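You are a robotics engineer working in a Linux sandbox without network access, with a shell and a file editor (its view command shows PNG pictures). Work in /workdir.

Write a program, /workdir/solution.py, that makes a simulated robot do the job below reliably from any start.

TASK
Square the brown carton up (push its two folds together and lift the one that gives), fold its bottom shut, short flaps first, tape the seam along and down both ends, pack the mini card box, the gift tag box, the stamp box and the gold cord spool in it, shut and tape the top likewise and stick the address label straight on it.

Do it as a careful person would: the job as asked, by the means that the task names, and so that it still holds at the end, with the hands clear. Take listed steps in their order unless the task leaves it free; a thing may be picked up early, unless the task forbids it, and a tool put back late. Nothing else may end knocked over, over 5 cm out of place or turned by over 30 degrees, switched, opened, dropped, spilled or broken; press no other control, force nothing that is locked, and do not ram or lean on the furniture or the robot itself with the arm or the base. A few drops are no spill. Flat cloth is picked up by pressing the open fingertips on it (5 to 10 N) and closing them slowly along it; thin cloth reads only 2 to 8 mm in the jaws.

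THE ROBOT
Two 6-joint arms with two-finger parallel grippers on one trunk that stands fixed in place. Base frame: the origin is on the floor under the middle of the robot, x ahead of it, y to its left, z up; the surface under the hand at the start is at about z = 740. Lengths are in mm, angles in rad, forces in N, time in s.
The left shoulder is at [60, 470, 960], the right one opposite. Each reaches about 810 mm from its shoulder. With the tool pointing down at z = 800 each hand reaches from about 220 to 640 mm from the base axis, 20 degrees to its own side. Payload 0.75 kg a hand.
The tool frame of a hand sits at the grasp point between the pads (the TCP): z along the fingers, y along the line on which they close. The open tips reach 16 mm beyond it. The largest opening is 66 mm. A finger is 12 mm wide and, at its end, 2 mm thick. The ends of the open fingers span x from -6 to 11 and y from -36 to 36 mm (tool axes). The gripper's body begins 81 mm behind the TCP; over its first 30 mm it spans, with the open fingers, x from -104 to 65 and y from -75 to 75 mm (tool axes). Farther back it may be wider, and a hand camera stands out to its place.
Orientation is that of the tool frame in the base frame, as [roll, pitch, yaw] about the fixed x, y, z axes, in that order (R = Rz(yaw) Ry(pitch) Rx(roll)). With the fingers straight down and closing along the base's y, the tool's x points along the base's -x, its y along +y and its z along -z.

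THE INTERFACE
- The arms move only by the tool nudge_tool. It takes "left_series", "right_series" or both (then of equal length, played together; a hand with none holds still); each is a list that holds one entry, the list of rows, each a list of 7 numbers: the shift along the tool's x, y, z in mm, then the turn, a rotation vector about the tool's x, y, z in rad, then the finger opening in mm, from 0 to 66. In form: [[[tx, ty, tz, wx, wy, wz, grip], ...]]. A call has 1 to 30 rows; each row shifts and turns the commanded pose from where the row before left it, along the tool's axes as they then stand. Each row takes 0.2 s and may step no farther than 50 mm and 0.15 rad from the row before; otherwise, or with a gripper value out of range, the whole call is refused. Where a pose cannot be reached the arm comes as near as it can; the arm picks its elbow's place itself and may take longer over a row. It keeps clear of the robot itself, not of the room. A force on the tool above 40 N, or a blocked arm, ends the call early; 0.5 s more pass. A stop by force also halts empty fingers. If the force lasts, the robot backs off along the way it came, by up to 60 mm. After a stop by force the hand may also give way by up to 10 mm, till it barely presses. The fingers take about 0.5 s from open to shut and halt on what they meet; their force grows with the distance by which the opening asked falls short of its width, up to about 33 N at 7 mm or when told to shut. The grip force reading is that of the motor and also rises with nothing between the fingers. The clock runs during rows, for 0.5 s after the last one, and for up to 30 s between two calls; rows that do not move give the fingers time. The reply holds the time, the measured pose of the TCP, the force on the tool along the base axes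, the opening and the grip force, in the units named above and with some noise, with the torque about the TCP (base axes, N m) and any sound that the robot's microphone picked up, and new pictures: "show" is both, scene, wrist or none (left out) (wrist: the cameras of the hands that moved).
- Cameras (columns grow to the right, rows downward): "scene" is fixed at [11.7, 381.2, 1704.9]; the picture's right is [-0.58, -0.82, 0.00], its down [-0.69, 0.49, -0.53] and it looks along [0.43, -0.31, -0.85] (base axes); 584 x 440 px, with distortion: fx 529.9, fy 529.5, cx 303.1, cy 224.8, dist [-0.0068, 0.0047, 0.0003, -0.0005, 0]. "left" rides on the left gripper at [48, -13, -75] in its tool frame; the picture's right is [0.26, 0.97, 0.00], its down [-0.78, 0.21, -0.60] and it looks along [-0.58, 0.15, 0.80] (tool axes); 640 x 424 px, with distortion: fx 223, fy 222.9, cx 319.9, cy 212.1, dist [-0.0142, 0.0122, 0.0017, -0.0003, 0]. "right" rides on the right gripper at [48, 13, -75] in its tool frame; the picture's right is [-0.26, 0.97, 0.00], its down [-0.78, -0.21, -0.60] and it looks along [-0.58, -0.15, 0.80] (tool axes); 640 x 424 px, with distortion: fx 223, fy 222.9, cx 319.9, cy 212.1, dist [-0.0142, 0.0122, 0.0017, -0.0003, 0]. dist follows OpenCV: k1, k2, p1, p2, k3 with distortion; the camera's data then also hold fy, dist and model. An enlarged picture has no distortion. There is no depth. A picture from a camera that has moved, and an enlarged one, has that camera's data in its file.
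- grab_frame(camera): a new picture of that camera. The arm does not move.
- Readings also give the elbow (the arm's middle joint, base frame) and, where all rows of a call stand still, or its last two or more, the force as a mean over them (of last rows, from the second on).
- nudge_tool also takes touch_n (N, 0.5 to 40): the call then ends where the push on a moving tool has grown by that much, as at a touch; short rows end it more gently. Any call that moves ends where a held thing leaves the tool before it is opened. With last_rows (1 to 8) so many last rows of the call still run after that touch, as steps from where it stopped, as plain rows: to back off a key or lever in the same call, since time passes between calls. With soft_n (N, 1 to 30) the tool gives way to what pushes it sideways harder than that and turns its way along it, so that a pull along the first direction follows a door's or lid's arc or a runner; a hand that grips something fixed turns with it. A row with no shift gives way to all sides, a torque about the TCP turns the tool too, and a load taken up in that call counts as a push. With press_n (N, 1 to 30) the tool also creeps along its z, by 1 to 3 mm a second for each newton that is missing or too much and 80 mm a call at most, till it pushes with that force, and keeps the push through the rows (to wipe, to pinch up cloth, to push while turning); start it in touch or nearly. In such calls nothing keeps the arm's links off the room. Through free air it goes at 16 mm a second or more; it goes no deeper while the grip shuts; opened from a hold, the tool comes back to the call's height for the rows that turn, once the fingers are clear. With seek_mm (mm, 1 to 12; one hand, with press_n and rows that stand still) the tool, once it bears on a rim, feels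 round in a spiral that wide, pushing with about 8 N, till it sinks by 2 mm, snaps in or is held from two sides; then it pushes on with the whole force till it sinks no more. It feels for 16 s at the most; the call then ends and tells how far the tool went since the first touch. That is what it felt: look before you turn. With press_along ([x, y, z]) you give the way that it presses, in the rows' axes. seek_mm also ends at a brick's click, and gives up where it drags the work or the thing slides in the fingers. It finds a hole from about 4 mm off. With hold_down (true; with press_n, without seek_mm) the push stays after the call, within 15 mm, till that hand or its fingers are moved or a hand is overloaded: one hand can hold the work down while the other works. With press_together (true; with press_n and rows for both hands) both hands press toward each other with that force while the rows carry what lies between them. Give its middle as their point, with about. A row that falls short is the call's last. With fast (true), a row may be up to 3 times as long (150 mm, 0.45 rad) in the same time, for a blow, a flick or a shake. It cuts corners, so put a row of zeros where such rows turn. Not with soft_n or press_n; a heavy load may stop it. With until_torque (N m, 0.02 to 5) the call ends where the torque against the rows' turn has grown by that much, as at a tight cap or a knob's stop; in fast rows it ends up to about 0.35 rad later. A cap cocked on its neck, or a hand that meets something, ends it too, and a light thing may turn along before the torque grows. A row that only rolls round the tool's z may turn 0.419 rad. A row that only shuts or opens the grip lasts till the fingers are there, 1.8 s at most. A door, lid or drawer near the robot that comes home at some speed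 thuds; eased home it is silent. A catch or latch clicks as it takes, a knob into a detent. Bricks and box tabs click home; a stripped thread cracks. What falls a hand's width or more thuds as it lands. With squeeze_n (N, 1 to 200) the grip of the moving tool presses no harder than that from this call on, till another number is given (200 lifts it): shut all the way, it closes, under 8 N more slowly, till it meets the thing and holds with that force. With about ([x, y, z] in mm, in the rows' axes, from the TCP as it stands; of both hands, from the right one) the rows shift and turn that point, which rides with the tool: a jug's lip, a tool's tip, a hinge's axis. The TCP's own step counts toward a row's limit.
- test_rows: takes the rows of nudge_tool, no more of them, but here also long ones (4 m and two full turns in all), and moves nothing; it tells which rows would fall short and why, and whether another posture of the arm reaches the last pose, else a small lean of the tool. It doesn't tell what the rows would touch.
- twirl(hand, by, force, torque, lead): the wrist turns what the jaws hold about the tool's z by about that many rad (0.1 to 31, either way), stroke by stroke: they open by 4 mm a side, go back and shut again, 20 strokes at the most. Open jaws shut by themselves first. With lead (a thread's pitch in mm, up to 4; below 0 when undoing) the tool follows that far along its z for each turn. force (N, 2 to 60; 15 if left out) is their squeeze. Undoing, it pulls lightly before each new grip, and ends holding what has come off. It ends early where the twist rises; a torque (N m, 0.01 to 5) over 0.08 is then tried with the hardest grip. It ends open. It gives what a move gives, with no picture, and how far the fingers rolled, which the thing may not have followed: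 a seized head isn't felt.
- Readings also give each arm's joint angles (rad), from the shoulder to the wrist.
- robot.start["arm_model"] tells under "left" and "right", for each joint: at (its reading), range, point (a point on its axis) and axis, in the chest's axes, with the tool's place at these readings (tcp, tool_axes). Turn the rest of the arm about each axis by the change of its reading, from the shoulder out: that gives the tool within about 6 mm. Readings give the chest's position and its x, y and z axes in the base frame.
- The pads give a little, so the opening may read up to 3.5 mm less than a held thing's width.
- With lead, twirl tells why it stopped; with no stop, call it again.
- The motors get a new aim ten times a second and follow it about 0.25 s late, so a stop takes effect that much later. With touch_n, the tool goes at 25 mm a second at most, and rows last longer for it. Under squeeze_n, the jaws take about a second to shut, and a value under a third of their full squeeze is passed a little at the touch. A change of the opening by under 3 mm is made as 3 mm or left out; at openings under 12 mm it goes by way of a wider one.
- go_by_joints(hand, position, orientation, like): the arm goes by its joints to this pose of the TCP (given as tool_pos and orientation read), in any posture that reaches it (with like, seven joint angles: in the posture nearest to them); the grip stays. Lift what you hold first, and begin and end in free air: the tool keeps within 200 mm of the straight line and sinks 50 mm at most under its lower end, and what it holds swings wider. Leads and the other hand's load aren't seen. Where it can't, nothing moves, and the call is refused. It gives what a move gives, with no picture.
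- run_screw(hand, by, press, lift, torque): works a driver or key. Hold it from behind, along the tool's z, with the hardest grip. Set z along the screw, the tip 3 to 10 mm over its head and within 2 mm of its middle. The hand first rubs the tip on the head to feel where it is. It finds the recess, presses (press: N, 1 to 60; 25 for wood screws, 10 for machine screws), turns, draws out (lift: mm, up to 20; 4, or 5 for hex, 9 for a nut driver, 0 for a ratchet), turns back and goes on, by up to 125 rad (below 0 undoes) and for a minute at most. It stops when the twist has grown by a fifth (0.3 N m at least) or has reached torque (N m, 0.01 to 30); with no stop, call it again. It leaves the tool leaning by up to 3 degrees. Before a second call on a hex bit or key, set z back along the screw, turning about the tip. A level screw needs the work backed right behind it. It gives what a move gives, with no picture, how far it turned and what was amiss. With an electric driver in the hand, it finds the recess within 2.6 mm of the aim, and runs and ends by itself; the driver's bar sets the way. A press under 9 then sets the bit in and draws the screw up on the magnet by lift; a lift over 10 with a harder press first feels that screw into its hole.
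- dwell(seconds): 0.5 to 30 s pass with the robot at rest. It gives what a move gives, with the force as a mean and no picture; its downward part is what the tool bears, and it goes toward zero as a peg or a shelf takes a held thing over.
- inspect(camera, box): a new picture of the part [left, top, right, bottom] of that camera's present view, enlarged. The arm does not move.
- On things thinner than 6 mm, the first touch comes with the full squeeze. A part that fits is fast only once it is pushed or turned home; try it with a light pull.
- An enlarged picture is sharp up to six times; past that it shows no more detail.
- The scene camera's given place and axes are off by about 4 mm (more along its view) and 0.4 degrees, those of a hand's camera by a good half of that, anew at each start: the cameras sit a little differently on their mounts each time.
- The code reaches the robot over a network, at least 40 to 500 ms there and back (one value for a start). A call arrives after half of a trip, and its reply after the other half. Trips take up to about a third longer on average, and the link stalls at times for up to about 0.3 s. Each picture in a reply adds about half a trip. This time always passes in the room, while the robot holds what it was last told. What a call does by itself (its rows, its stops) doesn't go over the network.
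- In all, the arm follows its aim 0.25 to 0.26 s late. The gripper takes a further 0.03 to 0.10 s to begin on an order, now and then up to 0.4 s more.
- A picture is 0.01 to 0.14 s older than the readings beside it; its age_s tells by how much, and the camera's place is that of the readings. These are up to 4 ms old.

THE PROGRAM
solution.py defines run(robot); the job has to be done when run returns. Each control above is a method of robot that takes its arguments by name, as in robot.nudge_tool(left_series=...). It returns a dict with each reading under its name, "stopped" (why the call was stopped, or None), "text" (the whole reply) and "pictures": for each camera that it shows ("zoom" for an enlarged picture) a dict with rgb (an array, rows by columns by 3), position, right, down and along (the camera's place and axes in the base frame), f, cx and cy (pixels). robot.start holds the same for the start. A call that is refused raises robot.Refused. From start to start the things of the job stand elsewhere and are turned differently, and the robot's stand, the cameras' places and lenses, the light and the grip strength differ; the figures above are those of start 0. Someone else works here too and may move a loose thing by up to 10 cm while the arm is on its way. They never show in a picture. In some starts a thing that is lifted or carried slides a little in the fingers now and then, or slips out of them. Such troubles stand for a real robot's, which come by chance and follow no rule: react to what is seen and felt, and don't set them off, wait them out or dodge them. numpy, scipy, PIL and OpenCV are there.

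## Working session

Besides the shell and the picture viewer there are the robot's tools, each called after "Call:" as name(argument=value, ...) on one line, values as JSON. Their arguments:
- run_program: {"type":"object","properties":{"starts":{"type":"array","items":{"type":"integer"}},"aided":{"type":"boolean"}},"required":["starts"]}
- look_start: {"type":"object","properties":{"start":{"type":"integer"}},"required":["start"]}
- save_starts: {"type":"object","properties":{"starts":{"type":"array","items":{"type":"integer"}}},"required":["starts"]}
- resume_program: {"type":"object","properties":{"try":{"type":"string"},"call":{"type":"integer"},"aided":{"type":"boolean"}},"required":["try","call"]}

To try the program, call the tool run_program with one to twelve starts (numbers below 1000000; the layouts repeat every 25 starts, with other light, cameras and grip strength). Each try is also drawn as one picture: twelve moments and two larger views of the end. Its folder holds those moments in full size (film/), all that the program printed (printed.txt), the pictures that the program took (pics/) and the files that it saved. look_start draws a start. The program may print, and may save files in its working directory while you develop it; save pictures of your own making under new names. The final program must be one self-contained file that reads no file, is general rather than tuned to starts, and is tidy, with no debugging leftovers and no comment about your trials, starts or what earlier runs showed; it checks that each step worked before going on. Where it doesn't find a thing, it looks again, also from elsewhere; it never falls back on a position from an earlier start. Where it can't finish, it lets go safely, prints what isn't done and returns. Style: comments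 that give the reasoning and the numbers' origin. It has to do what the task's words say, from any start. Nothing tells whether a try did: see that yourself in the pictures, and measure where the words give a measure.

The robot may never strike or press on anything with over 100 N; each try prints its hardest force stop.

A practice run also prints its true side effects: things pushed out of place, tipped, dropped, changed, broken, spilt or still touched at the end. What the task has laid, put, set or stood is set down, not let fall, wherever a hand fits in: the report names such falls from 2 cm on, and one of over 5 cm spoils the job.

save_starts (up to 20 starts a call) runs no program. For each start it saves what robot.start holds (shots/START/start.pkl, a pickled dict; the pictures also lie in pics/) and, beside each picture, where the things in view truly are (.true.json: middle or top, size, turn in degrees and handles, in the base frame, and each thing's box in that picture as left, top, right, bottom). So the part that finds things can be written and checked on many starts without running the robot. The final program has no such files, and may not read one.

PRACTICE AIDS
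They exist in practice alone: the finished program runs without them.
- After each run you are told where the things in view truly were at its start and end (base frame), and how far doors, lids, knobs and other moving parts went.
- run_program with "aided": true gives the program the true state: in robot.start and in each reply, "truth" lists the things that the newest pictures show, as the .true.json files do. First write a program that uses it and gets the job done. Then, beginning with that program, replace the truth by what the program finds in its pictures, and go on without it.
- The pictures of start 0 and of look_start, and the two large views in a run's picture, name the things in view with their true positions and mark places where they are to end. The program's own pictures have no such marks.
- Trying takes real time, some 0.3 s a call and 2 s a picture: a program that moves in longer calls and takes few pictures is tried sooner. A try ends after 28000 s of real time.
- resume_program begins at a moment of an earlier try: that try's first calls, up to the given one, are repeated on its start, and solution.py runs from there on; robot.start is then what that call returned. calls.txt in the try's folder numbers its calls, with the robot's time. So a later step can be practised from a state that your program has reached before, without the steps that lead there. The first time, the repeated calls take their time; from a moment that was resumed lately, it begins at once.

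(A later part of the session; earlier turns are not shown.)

Call:
run_program(starts=[215,216,217,218,219,222,223,225], aided=true)

```text
start 215: the program ran to its end; ended at 1522 s after 709 calls; force stops 0; side effects: none; picture: runs/103_start215/film.png
truly, at the start (base frame, mm): brown carton middle [449.0, 155.0, 742.0], turned -87.0 degrees; mini card box middle [537.0, 424.0, 761.0], turned -113.0 degrees; brown carton inside top [405.0, 153.0, 823.0], turned -87.0 degrees; gift tag box middle [454.0, 458.0, 758.0], turned -118.0 degrees; stamp box middle [395.0, 540.0, 759.0], turned -111.0 degrees; gold cord spool middle [354.0, 454.0, 761.0], turned 65.0 degrees; address label middle [366.0, -361.0, 815.0], turned -110.0 degrees; brown carton back bottom flap middle [365.0, -9.0, 751.0], turned to 0.0 degrees (shut 90.0, open 0.0); brown carton back wall middle [457.0, -4.0, 751.0], turned to 178.0 degrees (shut 90.0, open 0.0); brown carton front bottom flap middle [358.0, 151.0, 742.0], turned to 0.0 degrees (shut 90.0, open 0.0); brown carton left bottom flap middle [360.0, 181.0, 748.0], turned to 0.0 degrees (shut 90.0, open 0.0); goods tray middle [456.0, 463.0, 745.0], turned -115.0 degrees; red tape gun middle [434.0, -191.0, 769.0], turned 7.0 degrees; brown carton left wall middle [448.0, 186.0, 748.0], turned to 2.0 degrees (shut 90.0, open 0.0); brown carton back top flap middle [548.0, 0.0, 751.0], turned to 0.0 degrees (shut 90.0, open 0.0); brown carton left top flap middle [535.0, 190.0, 748.0], turned to 0.0 degrees (shut 90.0, open 0.0)
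truly, at the end (base frame, mm): brown carton middle [473.0, 101.0, 792.0], turned -37.0 degrees; address label middle [402.0, 2.0, 845.0], turned 54.0 degrees; brown carton left top flap middle [371.0, 78.0, 839.0], turned to 89.9 degrees (shut 90.0, open 0.0); brown carton back top flap middle [405.0, -1.0, 843.0], turned to 90.2 degrees (shut 90.0, open 0.0); brown carton front top flap middle [449.0, 69.0, 843.0], turned to 90.2 degrees (shut 90.0, open 0.0); brown carton right top flap middle [483.0, -10.0, 839.0], turned to 90.1 degrees (shut 90.0, open 0.0); brown carton left wall middle [337.0, 101.0, 792.0], turned to 87.6 degrees (shut 90.0, open 0.0); brown carton back wall middle [380.0, -33.0, 792.0], turned to 92.4 degrees (shut 90.0, open 0.0); red tape gun middle [445.0, -199.0, 769.0], turned 4.0 degrees; brown carton right wall middle [516.0, -34.0, 792.0], turned to 87.6 degrees (shut 90.0, open 0.0); label feeder middle [391.0, -370.0, 777.0], turned -110.0 degrees; goods tray middle [456.0, 463.0, 745.0], turned -115.0 degrees
truly, parts that move: brown carton back bottom flap turns from 90 (shut) to 0 (open) degrees: 0 at the start, -41.3 to 90.4 on the way, 90 at the end; brown carton back wall turns from 90 (shut) to 0 (open) degrees: 178 at the start, 45 to 178 on the way, 92.4 at the end; brown carton front bottom flap turns from 90 (shut) to 0 (open) degrees: 0 at the start, -49.2 to 90.3 on the way, 90 at the end; brown carton left bottom flap turns from 90 (shut) to 0 (open) degrees: 0 at the start, 0 to 151.9 on the way, 89.7 at the end; brown carton left wall turns from 90 (shut) to 0 (open) degrees: 2 at the start, 2 to 135 on the way, 87.6 at the end; brown carton back top flap turns from 90 (shut) to 0 (open) degrees: 0 at the start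, -48.1 to 90.3 on the way, 90.2 at the end; brown carton left top flap turns from 90 (shut) to 0 (open) degrees: 0 at the start, 0 to 109.7 on the way, 89.9 at the end; brown carton front top flap turns from 90 (shut) to 0 (open) degrees: 0 at the start, -40.6 to 90.3 on the way, 90.2 at the end
The carton is packed, taped and labelled; the label is 1 degrees off the seam.

start 216: the program ran to its end; ended at 1334 s after 714 calls; force stops 0; side effects: none; picture: runs/103_start216/film.png
truly, at the start (base frame, mm): brown carton middle [458.0, 50.0, 742.0], turned -104.0 degrees; mini card box middle [600.0, 287.0, 761.0], turned -95.0 degrees; brown carton inside top [415.0, 60.0, 823.0], turned -104.0 degrees; gift tag box middle [510.0, 293.0, 758.0], turned -100.0 degrees; stamp box middle [429.0, 351.0, 759.0], turned -93.0 degrees; gold cord spool middle [417.0, 257.0, 761.0], turned 83.0 degrees; address label middle [431.0, -538.0, 815.0], turned -77.0 degrees; brown carton back bottom flap middle [332.0, -84.0, 751.0], turned to 0.0 degrees (shut 90.0, open 0.0); brown carton right bottom flap middle [328.0, -114.0, 745.0], turned to -0.0 degrees (shut 90.0, open 0.0); brown carton back wall middle [420.0, -106.0, 751.0], turned to 178.0 degrees (shut 90.0, open 0.0); goods tray middle [511.0, 298.0, 745.0], turned -97.0 degrees; brown carton right wall middle [413.0, -135.0, 745.0], turned to 2.0 degrees (shut 90.0, open 0.0); brown carton front bottom flap middle [370.0, 71.0, 742.0], turned to 0.0 degrees (shut 90.0, open 0.0); brown carton back top flap middle [509.0, -127.0, 751.0], turned to 0.0 degrees (shut 90.0, open 0.0); brown carton right top flap middle [498.0, -156.0, 745.0], turned to -0.0 degrees (shut 90.0, open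 0.0); brown carton left bottom flap middle [381.0, 100.0, 748.0], turned to 0.0 degrees (shut 90.0, open 0.0)
truly, at the end (base frame, mm): brown carton middle [466.0, 58.0, 792.0], turned -35.0 degrees; address label middle [402.0, -41.0, 845.0], turned -125.0 degrees; brown carton left top flap middle [364.0, 32.0, 839.0], turned to 89.9 degrees (shut 90.0, open 0.0); brown carton back top flap middle [401.0, -46.0, 843.0], turned to 90.2 degrees (shut 90.0, open 0.0); brown carton front top flap middle [443.0, 25.0, 843.0], turned to 90.2 degrees (shut 90.0, open 0.0); brown carton right top flap middle [479.0, -53.0, 839.0], turned to 89.9 degrees (shut 90.0, open 0.0); brown carton left wall middle [330.0, 54.0, 792.0], turned to 87.6 degrees (shut 90.0, open 0.0); brown carton back wall middle [377.0, -79.0, 792.0], turned to 92.4 degrees (shut 90.0, open 0.0); brown carton right wall middle [513.0, -75.0, 792.0], turned to 87.6 degrees (shut 90.0, open 0.0); goods tray middle [511.0, 298.0, 745.0], turned -97.0 degrees; red tape gun middle [537.0, -346.0, 769.0], turned -6.0 degrees
truly, parts that move: brown carton back bottom flap turns from 90 (shut) to 0 (open) degrees: 0 at the start, -38.8 to 90.4 on the way, 90 at the end; brown carton right bottom flap turns from 90 (shut) to 0 (open) degrees: -0 at the start, -0.1 to 154.1 on the way, 89.7 at the end; brown carton back wall turns from 90 (shut) to 0 (open) degrees: 178 at the start, 45 to 178 on the way, 92.4 at the end; brown carton right wall turns from 90 (shut) to 0 (open) degrees: 2 at the start, 2 to 135 on the way, 87.6 at the end; brown carton front bottom flap turns from 90 (shut) to 0 (open) degrees: 0 at the start, -48.7 to 90.3 on the way, 90 at the end; brown carton back top flap turns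 from 90 (shut) to 0 (open) degrees: 0 at the start, -48.7 to 90.3 on the way, 90.2 at the end; brown carton right top flap turns from 90 (shut) to 0 (open) degrees: -0 at the start, -0 to 150.3 on the way, 89.9 at the end; brown carton left bottom flap turns from 90 (shut) to 0 (open) degrees: 0 at the start, 0 to 151.7 on the way, 89.7 at the end
The carton is packed, taped and labelled; the label is 0 degrees off the seam.

start 217: the program ran to its end; ended at 1275 s after 722 calls; force stops 0; side effects: none; picture: runs/103_start217/film.png
truly, at the start (base frame, mm): brown carton middle [487.0, 180.0, 742.0], turned -89.0 degrees; mini card box middle [614.0, 421.0, 761.0], turned -105.0 degrees; brown carton inside top [442.0, 179.0, 823.0], turned -89.0 degrees; gift tag box middle [526.0, 443.0, 758.0], turned -110.0 degrees; stamp box middle [456.0, 514.0, 759.0], turned -103.0 degrees; gold cord spool middle [429.0, 424.0, 761.0], turned 73.0 degrees; address label middle [428.0, -383.0, 815.0], turned -57.0 degrees; brown carton back bottom flap middle [399.0, 18.0, 751.0], turned to 0.0 degrees (shut 90.0, open 0.0); brown carton back wall middle [490.0, 20.0, 751.0], turned to 178.0 degrees (shut 90.0, open 0.0); brown carton front bottom flap middle [395.0, 178.0, 742.0], turned to 0.0 degrees (shut 90.0, open 0.0); brown carton left bottom flap middle [399.0, 208.0, 748.0], turned to 0.0 degrees (shut 90.0, open 0.0); goods tray middle [528.0, 448.0, 745.0], turned -107.0 degrees; brown carton left wall middle [486.0, 210.0, 748.0], turned to 2.0 degrees (shut 90.0, open 0.0); red tape gun middle [489.0, -197.0, 769.0], turned -1.0 degrees; brown carton back top flap middle [582.0, 22.0, 751.0], turned to 0.0 degrees (shut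 90.0, open 0.0); brown carton front top flap middle [578.0, 182.0, 742.0], turned to 0.0 degrees (shut 90.0, open 0.0)
truly, at the end (base frame, mm): brown carton middle [472.0, 76.0, 792.0], turned -37.0 degrees; address label middle [403.0, -22.0, 845.0], turned -127.0 degrees; brown carton left top flap middle [370.0, 52.0, 839.0], turned to 90.0 degrees (shut 90.0, open 0.0); brown carton back top flap middle [404.0, -27.0, 843.0], turned to 90.2 degrees (shut 90.0, open 0.0); brown carton front top flap middle [448.0, 43.0, 843.0], turned to 90.2 degrees (shut 90.0, open 0.0); brown carton right top flap middle [482.0, -36.0, 839.0], turned to 90.0 degrees (shut 90.0, open 0.0); brown carton left wall middle [336.0, 75.0, 792.0], turned to 87.6 degrees (shut 90.0, open 0.0); brown carton back wall middle [379.0, -59.0, 792.0], turned to 92.4 degrees (shut 90.0, open 0.0); red tape gun middle [494.0, -200.0, 769.0], turned -2.0 degrees; brown carton right wall middle [515.0, -59.0, 792.0], turned to 87.6 degrees (shut 90.0, open 0.0); label feeder middle [449.0, -369.0, 777.0], turned -57.0 degrees; brown carton left bottom flap middle [370.0, 52.0, 745.0], turned to 89.7 degrees (shut 90.0, open 0.0); brown carton front bottom flap middle [448.0, 43.0, 742.0], turned to 90.0 degrees (shut 90.0, open 0.0); goods tray middle [528.0, 448.0, 745.0], turned -107.0 degrees
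truly, parts that move: brown carton back bottom flap turns from 90 (shut) to 0 (open) degrees: 0 at the start, -42.8 to 90.4 on the way, 90 at the end; brown carton back wall turns from 90 (shut) to 0 (open) degrees: 178 at the start, 45 to 178 on the way, 92.4 at the end; brown carton front bottom flap turns from 90 (shut) to 0 (open) degrees: 0 at the start, -48.8 to 90.3 on the way, 90 at the end; brown carton left bottom flap turns from 90 (shut) to 0 (open) degrees: 0 at the start, 0 to 151.2 on the way, 89.7 at the end; brown carton left wall turns from 90 (shut) to 0 (open) degrees: 2 at the start, 2 to 135 on the way, 87.6 at the end; brown carton back top flap turns from 90 (shut) to 0 (open) degrees: 0 at the start, -48 to 90.3 on the way, 90.2 at the end; brown carton front top flap turns from 90 (shut) to 0 (open) degrees: 0 at the start, -42.8 to 90.3 on the way, 90.2 at the end; brown carton left top flap turns from 90 (shut) to 0 (open) degrees: 0 at the start, 0 to 109.7 on the way, 90 at the end
The carton is packed, taped and labelled; the label is 1 degrees off the seam.

start 218: the program ran to its end; ended at 1370 s after 719 calls; force stops 0; side effects: none; picture: runs/103_start218/film.png
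truly, at the start (base frame, mm): brown carton middle [448.0, 137.0, 742.0], turned -86.0 degrees; mini card box middle [540.0, 370.0, 761.0], turned -104.0 degrees; brown carton inside top [403.0, 134.0, 823.0], turned -86.0 degrees; gift tag box middle [452.0, 390.0, 758.0], turned -109.0 degrees; stamp box middle [381.0, 461.0, 759.0], turned -102.0 degrees; gold cord spool middle [355.0, 370.0, 761.0], turned 74.0 degrees; address label middle [376.0, -417.0, 815.0], turned -118.0 degrees; brown carton back bottom flap middle [368.0, -29.0, 751.0], turned to 0.0 degrees (shut 90.0, open 0.0); brown carton front bottom flap middle [357.0, 131.0, 742.0], turned to 0.0 degrees (shut 90.0, open 0.0); brown carton left bottom flap middle [358.0, 161.0, 748.0], turned to 0.0 degrees (shut 90.0, open 0.0); brown carton back wall middle [459.0, -22.0, 751.0], turned to 178.0 degrees (shut 90.0, open 0.0); brown carton left wall middle [446.0, 167.0, 748.0], turned to 2.0 degrees (shut 90.0, open 0.0); brown carton back top flap middle [550.0, -16.0, 751.0], turned to 0.0 degrees (shut 90.0, open 0.0); goods tray middle [454.0, 395.0, 745.0], turned -106.0 degrees; brown carton front top flap middle [539.0, 144.0, 742.0], turned to 0.0 degrees (shut 90.0, open 0.0); brown carton left top flap middle [533.0, 173.0, 748.0], turned to 0.0 degrees (shut 90.0, open 0.0)
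truly, at the end (base frame, mm): brown carton middle [463.0, 59.0, 792.0], turned -36.0 degrees; address label middle [394.0, -39.0, 845.0], turned 55.0 degrees; brown carton left top flap middle [361.0, 33.0, 839.0], turned to 89.9 degrees (shut 90.0, open 0.0); brown carton back top flap middle [396.0, -45.0, 843.0], turned to 90.2 degrees (shut 90.0, open 0.0); brown carton front top flap middle [439.0, 25.0, 843.0], turned to 90.2 degrees (shut 90.0, open 0.0); brown carton right top flap middle [475.0, -52.0, 839.0], turned to 90.0 degrees (shut 90.0, open 0.0); brown carton back wall middle [373.0, -78.0, 792.0], turned to 92.4 degrees (shut 90.0, open 0.0); brown carton left wall middle [327.0, 55.0, 792.0], turned to 87.6 degrees (shut 90.0, open 0.0); red tape gun middle [472.0, -230.0, 769.0], turned -5.0 degrees; brown carton right wall middle [509.0, -75.0, 792.0], turned to 87.6 degrees (shut 90.0, open 0.0); brown carton left bottom flap middle [361.0, 33.0, 745.0], turned to 89.7 degrees (shut 90.0, open 0.0); label feeder middle [399.0, -429.0, 777.0], turned -118.0 degrees; goods tray middle [454.0, 395.0, 745.0], turned -106.0 degrees
truly, parts that move: brown carton back bottom flap turns from 90 (shut) to 0 (open) degrees: 0 at the start, -42.4 to 90.4 on the way, 90 at the end; brown carton front bottom flap turns from 90 (shut) to 0 (open) degrees: 0 at the start, -49.6 to 90.4 on the way, 90 at the end; brown carton left bottom flap turns from 90 (shut) to 0 (open) degrees: 0 at the start, 0 to 151.5 on the way, 89.7 at the end; brown carton back wall turns from 90 (shut) to 0 (open) degrees: 178 at the start, 45 to 178 on the way, 92.4 at the end; brown carton left wall turns from 90 (shut) to 0 (open) degrees: 2 at the start, 2 to 135 on the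 way, 87.6 at the end; brown carton back top flap turns from 90 (shut) to 0 (open) degrees: 0 at the start, -48.3 to 90.3 on the way, 90.2 at the end; brown carton front top flap turns from 90 (shut) to 0 (open) degrees: 0 at the start, -43 to 90.3 on the way, 90.2 at the end; brown carton left top flap turns from 90 (shut) to 0 (open) degrees: 0 at the start, 0 to 109.7 on the way, 89.9 at the end
The carton is packed, taped and labelled; the label is 0 degrees off the seam.

start 219: the program ran to its end; ended at 1475 s after 726 calls; force stops 0; side effects: none; picture: runs/103_start219/film.png
truly, at the start (base frame, mm): brown carton middle [466.0, 109.0, 742.0], turned -95.0 degrees; mini card box middle [595.0, 383.0, 761.0], turned -100.0 degrees; brown carton inside top [422.0, 113.0, 823.0], turned -95.0 degrees; gift tag box middle [506.0, 397.0, 758.0], turned -105.0 degrees; stamp box middle [430.0, 462.0, 759.0], turned -98.0 degrees; gold cord spool middle [410.0, 370.0, 761.0], turned 78.0 degrees; address label middle [435.0, -397.0, 815.0], turned -89.0 degrees; goods tray middle [507.0, 402.0, 745.0], turned -102.0 degrees; brown carton back bottom flap middle [361.0, -42.0, 751.0], turned to 0.0 degrees (shut 90.0, open 0.0); brown carton back wall middle [452.0, -50.0, 751.0], turned to 178.0 degrees (shut 90.0, open 0.0); brown carton front bottom flap middle [375.0, 117.0, 742.0], turned to 0.0 degrees (shut 90.0, open 0.0); brown carton left bottom flap middle [382.0, 147.0, 748.0], turned to 0.0 degrees (shut 90.0, open 0.0); brown carton left wall middle [469.0, 139.0, 748.0], turned to 2.0 degrees (shut 90.0, open 0.0); brown carton back top flap middle [543.0, -58.0, 751.0], turned to 0.0 degrees (shut 90.0, open 0.0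); brown carton left top flap middle [556.0, 132.0, 748.0], turned to 0.0 degrees (shut 90.0, open 0.0); red tape gun middle [478.0, -239.0, 769.0], turned 3.0 degrees
truly, at the end (base frame, mm): brown carton middle [485.0, 53.0, 792.0], turned -37.0 degrees; address label middle [414.0, -44.0, 845.0], turned 54.0 degrees; brown carton left top flap middle [382.0, 29.0, 839.0], turned to 89.9 degrees (shut 90.0, open 0.0); brown carton back top flap middle [417.0, -50.0, 843.0], turned to 90.2 degrees (shut 90.0, open 0.0); brown carton front top flap middle [461.0, 20.0, 843.0], turned to 90.2 degrees (shut 90.0, open 0.0); brown carton back wall middle [393.0, -83.0, 792.0], turned to 92.4 degrees (shut 90.0, open 0.0); brown carton left wall middle [349.0, 51.0, 792.0], turned to 87.6 degrees (shut 90.0, open 0.0); brown carton right top flap middle [495.0, -59.0, 836.0], turned to 93.9 degrees (shut 90.0, open 0.0); red tape gun middle [484.0, -244.0, 769.0], turned 4.0 degrees; brown carton right wall middle [529.0, -82.0, 792.0], turned to 87.6 degrees (shut 90.0, open 0.0); label feeder middle [461.0, -397.0, 777.0], turned -89.0 degrees; goods tray middle [507.0, 402.0, 745.0], turned -102.0 degrees
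truly, parts that move: brown carton back bottom flap turns from 90 (shut) to 0 (open) degrees: 0 at the start, -44 to 90.4 on the way, 90 at the end; brown carton back wall turns from 90 (shut) to 0 (open) degrees: 178 at the start, 45 to 178 on the way, 92.4 at the end; brown carton front bottom flap turns from 90 (shut) to 0 (open) degrees: 0 at the start, -48.7 to 90.4 on the way, 90 at the end; brown carton left bottom flap turns from 90 (shut) to 0 (open) degrees: 0 at the start, 0 to 151.4 on the way, 89.7 at the end; brown carton left wall turns from 90 (shut) to 0 (open) degrees: 2 at the start, 2 to 135 on the way, 87.6 at the end; brown carton back top flap turns from 90 (shut) to 0 (open) degrees: 0 at the start, -48 to 90.4 on the way, 90.2 at the end; brown carton left top flap turns from 90 (shut) to 0 (open) degrees: 0 at the start, 0 to 109.6 on the way, 89.9 at the end; brown carton front top flap turns from 90 (shut) to 0 (open) degrees: 0 at the start, -40.5 to 90.4 on the way, 90.2 at the end
The carton is packed, taped and labelled; the label is 0 degrees off the seam.

start 222: the program ran to its end; ended at 1344 s after 736 calls; force stops 0; side effects: none; picture: runs/103_start222/film.png
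truly, at the start (base frame, mm): brown carton middle [499.0, 164.0, 742.0], turned -103.0 degrees; mini card box middle [587.0, 411.0, 761.0], turned -89.0 degrees; brown carton inside top [456.0, 174.0, 823.0], turned -103.0 degrees; gift tag box middle [497.0, 407.0, 758.0], turned -94.0 degrees; stamp box middle [409.0, 456.0, 759.0], turned -87.0 degrees; gold cord spool middle [408.0, 361.0, 761.0], turned 89.0 degrees; address label middle [452.0, -426.0, 815.0], turned -104.0 degrees; brown carton back bottom flap middle [374.0, 29.0, 751.0], turned to 0.0 degrees (shut 90.0, open 0.0); brown carton back wall middle [463.0, 8.0, 751.0], turned to 178.0 degrees (shut 90.0, open 0.0); brown carton left bottom flap middle [421.0, 213.0, 748.0], turned to 0.0 degrees (shut 90.0, open 0.0); goods tray middle [497.0, 412.0, 745.0], turned -91.0 degrees; brown carton front bottom flap middle [410.0, 185.0, 742.0], turned to 0.0 degrees (shut 90.0, open 0.0); brown carton left wall middle [506.0, 194.0, 748.0], turned to 2.0 degrees (shut 90.0, open 0.0); brown carton back top flap middle [552.0, -12.0, 751.0], turned to 0.0 degrees (shut 90.0, open 0.0); brown carton left top flap middle [591.0, 174.0, 748.0], turned to 0.0 degrees (shut 90.0, open 0.0); red tape gun middle [513.0, -246.0, 769.0], turned -13.0 degrees
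truly, at the end (base frame, mm): brown carton middle [473.0, 56.0, 792.0], turned -36.0 degrees; address label middle [402.0, -39.0, 845.0], turned 54.0 degrees; brown carton left top flap middle [371.0, 32.0, 839.0], turned to 89.9 degrees (shut 90.0, open 0.0); brown carton back top flap middle [406.0, -47.0, 843.0], turned to 90.2 degrees (shut 90.0, open 0.0); brown carton front top flap middle [449.0, 24.0, 843.0], turned to 90.2 degrees (shut 90.0, open 0.0); brown carton right top flap middle [484.0, -55.0, 839.0], turned to 90.0 degrees (shut 90.0, open 0.0); brown carton left wall middle [337.0, 54.0, 792.0], turned to 87.6 degrees (shut 90.0, open 0.0); brown carton back wall middle [382.0, -79.0, 792.0], turned to 92.4 degrees (shut 90.0, open 0.0); brown carton right wall middle [518.0, -78.0, 792.0], turned to 87.6 degrees (shut 90.0, open 0.0); brown carton left bottom flap middle [371.0, 32.0, 745.0], turned to 89.7 degrees (shut 90.0, open 0.0); red tape gun middle [523.0, -249.0, 769.0], turned -14.0 degrees; label feeder middle [469.0, -433.0, 777.0], turned -102.0 degrees; goods tray middle [497.0, 412.0, 745.0], turned -91.0 degrees
truly, parts that move: brown carton back bottom flap turns from 90 (shut) to 0 (open) degrees: 0 at the start, -43.8 to 90.3 on the way, 90 at the end; brown carton back wall turns from 90 (shut) to 0 (open) degrees: 178 at the start, 45 to 178 on the way, 92.4 at the end; brown carton left bottom flap turns from 90 (shut) to 0 (open) degrees: 0 at the start, 0 to 151.6 on the way, 89.7 at the end; brown carton front bottom flap turns from 90 (shut) to 0 (open) degrees: 0 at the start, -49.1 to 90.3 on the way, 90 at the end; brown carton left wall turns from 90 (shut) to 0 (open) degrees: 2 at the start, 2 to 135 on the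 way, 87.6 at the end; brown carton back top flap turns from 90 (shut) to 0 (open) degrees: 0 at the start, -47.9 to 90.3 on the way, 90.2 at the end; brown carton left top flap turns from 90 (shut) to 0 (open) degrees: 0 at the start, 0 to 109.8 on the way, 89.9 at the end; brown carton front top flap turns from 90 (shut) to 0 (open) degrees: 0 at the start, -42.3 to 90.3 on the way, 90.2 at the end
Trouble: the stamp box has moved.
The carton is packed, taped and labelled; the label is 0 degrees off the seam.

start 223: the program ran to its end; ended at 1321 s after 715 calls; force stops 0; side effects: none; picture: runs/103_start223/film.png
truly, at the start (base frame, mm): brown carton middle [478.0, 129.0, 742.0], turned -94.0 degrees; mini card box middle [588.0, 386.0, 761.0], turned -96.0 degrees; brown carton inside top [433.0, 133.0, 823.0], turned -94.0 degrees; gift tag box middle [498.0, 393.0, 758.0], turned -101.0 degrees; stamp box middle [417.0, 452.0, 759.0], turned -94.0 degrees; gold cord spool middle [405.0, 358.0, 761.0], turned 82.0 degrees; address label middle [421.0, -430.0, 815.0], turned -71.0 degrees; brown carton back bottom flap middle [374.0, -23.0, 751.0], turned to 0.0 degrees (shut 90.0, open 0.0); brown carton back wall middle [465.0, -30.0, 751.0], turned to 178.0 degrees (shut 90.0, open 0.0); brown carton front bottom flap middle [386.0, 136.0, 742.0], turned to 0.0 degrees (shut 90.0, open 0.0); goods tray middle [499.0, 398.0, 745.0], turned -98.0 degrees; brown carton left bottom flap middle [393.0, 166.0, 748.0], turned to 0.0 degrees (shut 90.0, open 0.0); brown carton left wall middle [480.0, 159.0, 748.0], turned to 2.0 degrees (shut 90.0, open 0.0); brown carton back top flap middle [556.0, -37.0, 751.0], turned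 to 0.0 degrees (shut 90.0, open 0.0); brown carton front top flap middle [569.0, 122.0, 742.0], turned to 0.0 degrees (shut 90.0, open 0.0); brown carton left top flap middle [567.0, 153.0, 748.0], turned to 0.0 degrees (shut 90.0, open 0.0)
truly, at the end (base frame, mm): brown carton middle [471.0, 70.0, 792.0], turned -36.0 degrees; address label middle [403.0, -27.0, 845.0], turned -127.0 degrees; brown carton left top flap middle [368.0, 45.0, 839.0], turned to 89.9 degrees (shut 90.0, open 0.0); brown carton back top flap middle [403.0, -34.0, 843.0], turned to 90.2 degrees (shut 90.0, open 0.0); brown carton front top flap middle [447.0, 37.0, 843.0], turned to 90.2 degrees (shut 90.0, open 0.0); brown carton right top flap middle [482.0, -42.0, 839.0], turned to 90.0 degrees (shut 90.0, open 0.0); brown carton back wall middle [379.0, -66.0, 792.0], turned to 92.4 degrees (shut 90.0, open 0.0); brown carton left wall middle [335.0, 67.0, 792.0], turned to 87.6 degrees (shut 90.0, open 0.0); red tape gun middle [493.0, -222.0, 769.0], turned -9.0 degrees; brown carton right wall middle [515.0, -64.0, 792.0], turned to 87.6 degrees (shut 90.0, open 0.0); label feeder middle [446.0, -422.0, 777.0], turned -71.0 degrees; goods tray middle [499.0, 398.0, 745.0], turned -98.0 degrees
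truly, parts that move: brown carton back bottom flap turns from 90 (shut) to 0 (open) degrees: 0 at the start, -41.2 to 90.4 on the way, 90 at the end; brown carton back wall turns from 90 (shut) to 0 (open) degrees: 178 at the start, 45 to 178 on the way, 92.4 at the end; brown carton front bottom flap turns from 90 (shut) to 0 (open) degrees: 0 at the start, -48.6 to 90.3 on the way, 90 at the end; brown carton left bottom flap turns from 90 (shut) to 0 (open) degrees: 0 at the start, 0 to 151.6 on the way, 89.7 at the end; brown carton left wall turns from 90 (shut) to 0 (open) degrees: 2 at the start, 2 to 135 on the way, 87.6 at the end; brown carton back top flap turns from 90 (shut) to 0 (open) degrees: 0 at the start, -48.2 to 90.3 on the way, 90.2 at the end; brown carton front top flap turns from 90 (shut) to 0 (open) degrees: 0 at the start, -42.2 to 90.3 on the way, 90.2 at the end; brown carton left top flap turns from 90 (shut) to 0 (open) degrees: 0 at the start, -0.3 to 109.7 on the way, 89.9 at the end
The carton is packed, taped and labelled; the label is 1 degrees off the seam.

start 225: the program ran to its end; ended at 1384 s after 731 calls; force stops 0; side effects: none; picture: runs/103_start225/film.png
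truly, at the start (base frame, mm): brown carton middle [409.0, 135.0, 742.0], turned -105.0 degrees; mini card box middle [572.0, 436.0, 761.0], turned -72.0 degrees; brown carton inside top [365.0, 146.0, 823.0], turned -105.0 degrees; gift tag box middle [487.0, 406.0, 758.0], turned -77.0 degrees; stamp box middle [389.0, 427.0, 759.0], turned -70.0 degrees; gold cord spool middle [416.0, 336.0, 761.0], turned 106.0 degrees; address label middle [396.0, -424.0, 815.0], turned -85.0 degrees; brown carton back wall middle [368.0, -20.0, 751.0], turned to 178.0 degrees (shut 90.0, open 0.0); brown carton back bottom flap middle [280.0, 3.0, 751.0], turned to 0.0 degrees (shut 90.0, open 0.0); brown carton back top flap middle [457.0, -43.0, 751.0], turned to 0.0 degrees (shut 90.0, open 0.0); brown carton front bottom flap middle [320.0, 158.0, 742.0], turned to 0.0 degrees (shut 90.0, open 0.0); brown carton left wall middle [416.0, 164.0, 748.0], turned to 2.0 degrees (shut 90.0, open 0.0); brown carton left bottom flap middle [331.0, 186.0, 748.0], turned to 0.0 degrees (shut 90.0, open 0.0); brown carton front top flap middle [497.0, 112.0, 742.0], turned to 0.0 degrees (shut 90.0, open 0.0); brown carton left top flap middle [501.0, 142.0, 748.0], turned to 0.0 degrees (shut 90.0, open 0.0); red tape gun middle [484.0, -229.0, 769.0], turned -14.0 degrees
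truly, at the end (base frame, mm): brown carton middle [472.0, 63.0, 792.0], turned -36.0 degrees; address label middle [400.0, -33.0, 845.0], turned -125.0 degrees; brown carton left top flap middle [369.0, 38.0, 839.0], turned to 89.9 degrees (shut 90.0, open 0.0); brown carton back top flap middle [404.0, -40.0, 843.0], turned to 90.2 degrees (shut 90.0, open 0.0); brown carton front top flap middle [448.0, 30.0, 843.0], turned to 90.2 degrees (shut 90.0, open 0.0); brown carton left wall middle [335.0, 60.0, 792.0], turned to 88.1 degrees (shut 90.0, open 0.0); brown carton right top flap middle [483.0, -47.0, 839.0], turned to 89.9 degrees (shut 90.0, open 0.0); brown carton back wall middle [380.0, -73.0, 792.0], turned to 91.9 degrees (shut 90.0, open 0.0); red tape gun middle [495.0, -231.0, 769.0], turned -13.0 degrees; brown carton right wall middle [517.0, -70.0, 792.0], turned to 88.1 degrees (shut 90.0, open 0.0); brown carton left bottom flap middle [369.0, 38.0, 745.0], turned to 89.7 degrees (shut 90.0, open 0.0); label feeder middle [422.0, -422.0, 777.0], turned -85.0 degrees; goods tray middle [486.0, 411.0, 745.0], turned -74.0 degrees
truly, parts that move: brown carton back wall turns from 90 (shut) to 0 (open) degrees: 178 at the start, 45 to 178 on the way, 91.9 at the end; brown carton back bottom flap turns from 90 (shut) to 0 (open) degrees: 0 at the start, -41.3 to 90.7 on the way, 90 at the end; brown carton back top flap turns from 90 (shut) to 0 (open) degrees: 0 at the start, -48.9 to 90.4 on the way, 90.2 at the end; brown carton front bottom flap turns from 90 (shut) to 0 (open) degrees: 0 at the start, -48.9 to 90.6 on the way, 90 at the end; brown carton left wall turns from 90 (shut) to 0 (open) degrees: 2 at the start, 2 to 135 on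 the way, 88.1 at the end; brown carton left bottom flap turns from 90 (shut) to 0 (open) degrees: 0 at the start, 0 to 152.1 on the way, 89.7 at the end; brown carton front top flap turns from 90 (shut) to 0 (open) degrees: 0 at the start, -40.2 to 90.4 on the way, 90.2 at the end; brown carton left top flap turns from 90 (shut) to 0 (open) degrees: 0 at the start, 0 to 109.7 on the way, 89.9 at the end
The carton is packed, taped and labelled; the label is 1 degrees off the seam.
```

```bash
cd /workdir; sh ls.sh 103 | uniq | sed 's/ [0-9]* [a-z_]*[ a-z0-9]*;//g' | cut -c1-700; grep -h "label at" runs/103*/log.txt
```

```text
#### runs/103_start215
 room [447. 160.] -86.74 1.40 -> [485. 160.] -94.00 1.37 4.26 floor [0.08 0.73] [-1.93 -1.32] tape TTTTTTTTTTTTTTTTTTTTT tails far 0.28 62 near 0.75 [646] snap, rip tape TTTTTTTTTTTTTTTTTTTTT tails far 0.49 90 near 0.52 90 label at [ -1.64 -38.94 0.04] 0.70 label at [ -1.86 -38.77 0.12] 0.69
  !The carton is packed, taped and labelled; the label is 1 degrees off the seam.

carton err median 6
#### runs/103_start216
 room [453. 47.] -104.26 1.84 -> [500. 39.] -86.00 1.30 2.89 floor [-0.5 0.07] [-1.08 -1.78] tape TTTTTTTTTTTTTTTTTTTTT tails far 0.39 58 near 0.84 tape TTTTTTTTTTTTTTTTTTTTT tails far 0.38 90 near 0.79 78 label at [ 1.24 -36.52 0.1 ] 0.02 label at [ 1.18 -36.51 0.2 ] -0.01
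  !The carton is packed, taped and labelled; the label is 0 degrees off the seam.

carton err median 6
#### runs/103_start217
 room [483. 177.] -88.95 0.53 -> [500. 153.] -86.00 1.12 3.60 floor [-1.03 0.07] [-1.3 -2.6] [312] rip, snap tape TTTTTTTTTTTTTTTTTTTTT tails far 0.36 58 near 0.86 tape TTTTTTTTTTTTTTTTTTTTT tails far 0.46 90 near 0.72 90 label at [ -1.68 -37.36 0.24] -0.54 label at [ -1.71 -37.23 0.36] -0.54
  !The carton is packed, taped and labelled; the label is 1 degrees off the seam.

carton err median 6
#### runs/103_start218
 room [452. 135.] -86.21 3.77 -> [515. 127.] -94.00 2.01 3.16 floor [-1.56 -1.32] [-3.72 -1.78] tape TTTTTTTTTTTTTTTTTTTTT tails far 0.35 58 near 0.79 tape TTTTTTTTTTTTTTTTTTTTT tails far 0.46 90 near 0.52 90 label at [ -2.93 -37.25 -0.03] 0.22 label at [ -2.91 -37.22 -0.12] 0.28
  !The carton is packed, taped and labelled; the label is 0 degrees off the seam.

carton err median 6
#### runs/103_start219
 room [457. 109.] -95.05 4.12 -> [500. 133.] -90.00 1.10 2.98 floor [-1. 1.82] [-2.04 -2.54] tape TTTTTTTTTTTTTTTTTTTTT tails far 0.34 58 near 0.92 tape TTTTTTTTTTTTTTTTTTTTT tails far 0.42 90 near 0.66 90 label at [ -2.68 -36.97 -0.38] 0.14 label at [ -2.64 -36.91 -0.3 ] 0.17
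  !The carton is packed, taped and labelled; the label is 0 degrees off the seam.

carton err median 9
#### runs/103_start222
 room [499. 163.] -103.21 4.11 -> [500. 147.] -82.00 1.14 2.80 floor [0.05 1.75] [-2.34 -2.71] tape TTTTTTTTTTTTTTTTTTTTT tails far 0.39 58 near 0.87
  !Trouble: the stamp box has moved.
  ! ['pack', 'unmoved']
  ! seek 0.70
 [674] rip, snap tape TTTTTTTTTTTTTTTTTTTTT tails far 0.43 90 near 0.70 90 label at [ -4.65 -36.94 -0.19] 0.07 label at [ -4.5 -37. -0.32] 0.08
  !The carton is packed, taped and labelled; the label is 0 degrees off the seam.

carton err median 3
#### runs/103_start223
 room [472. 125.] -94.46 2.82 -> [500. 141.] -86.00 1.26 3.30 floor [-2.57 0.85] [-1.29 -3.8 ] tape TTTTTTTTTTTTTTTTTTTTT tails far 0.32 58 near 0.85 tape TTTTTTTTTTTTTTTTTTTTT tails far 0.43 90 near 0.72 90 label at [ -1.36 -35.98 -0.17] -0.63 label at [ -1.39 -35.9 -0.25] -0.59
  !The carton is packed, taped and labelled; the label is 1 degrees off the seam.

carton err median 7
#### runs/103_start225
 room [402. 138.] -104.53 6.96 -> [515. 130.] -98.00 2.14 3.24 floor [-1.08 -1.14] [-2.12 -1.87] tape TTTTTTTTTTTTTTTTTTTTT tails far 0.19 58 near 0.80 tape TTTTTTTTTTTTTTTTTTTTT tails far 0.39 90 near 0.58 90 label at [ -5.17 -37.25 -0.25] 0.81 label at [ -5.02 -37.27 -0.39] 0.90
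  !The carton is packed, taped and labelled; the label is 1 degrees off the seam.

carton err median 7
   label at [ -1.64 -38.94   0.04] 0.70
   label at [ -1.86 -38.77   0.12] 0.69
   label at [  1.24 -36.52   0.1 ] 0.02
   label at [  1.18 -36.51   0.2 ] -0.01
   label at [ -1.68 -37.36   0.24] -0.54
   label at [ -1.71 -37.23   0.36] -0.54
   label at [ -2.93 -37.25  -0.03] 0.22
   label at [ -2.91 -37.22  -0.12] 0.28
   label at [ -2.68 -36.97  -0.38] 0.14
   label at [ -2.64 -36.91  -0.3 ] 0.17
   label at [ -4.65 -36.94  -0.19] 0.07
   label at [ -4.5  -37.    -0.32] 0.08
   label at [ -1.36 -35.98  -0.17] -0.63
   label at [ -1.39 -35.9   -0.25] -0.59
   label at [ -5.17 -37.25  -0.25] 0.81
   label at [ -5.02 -37.27  -0.39] 0.90
```

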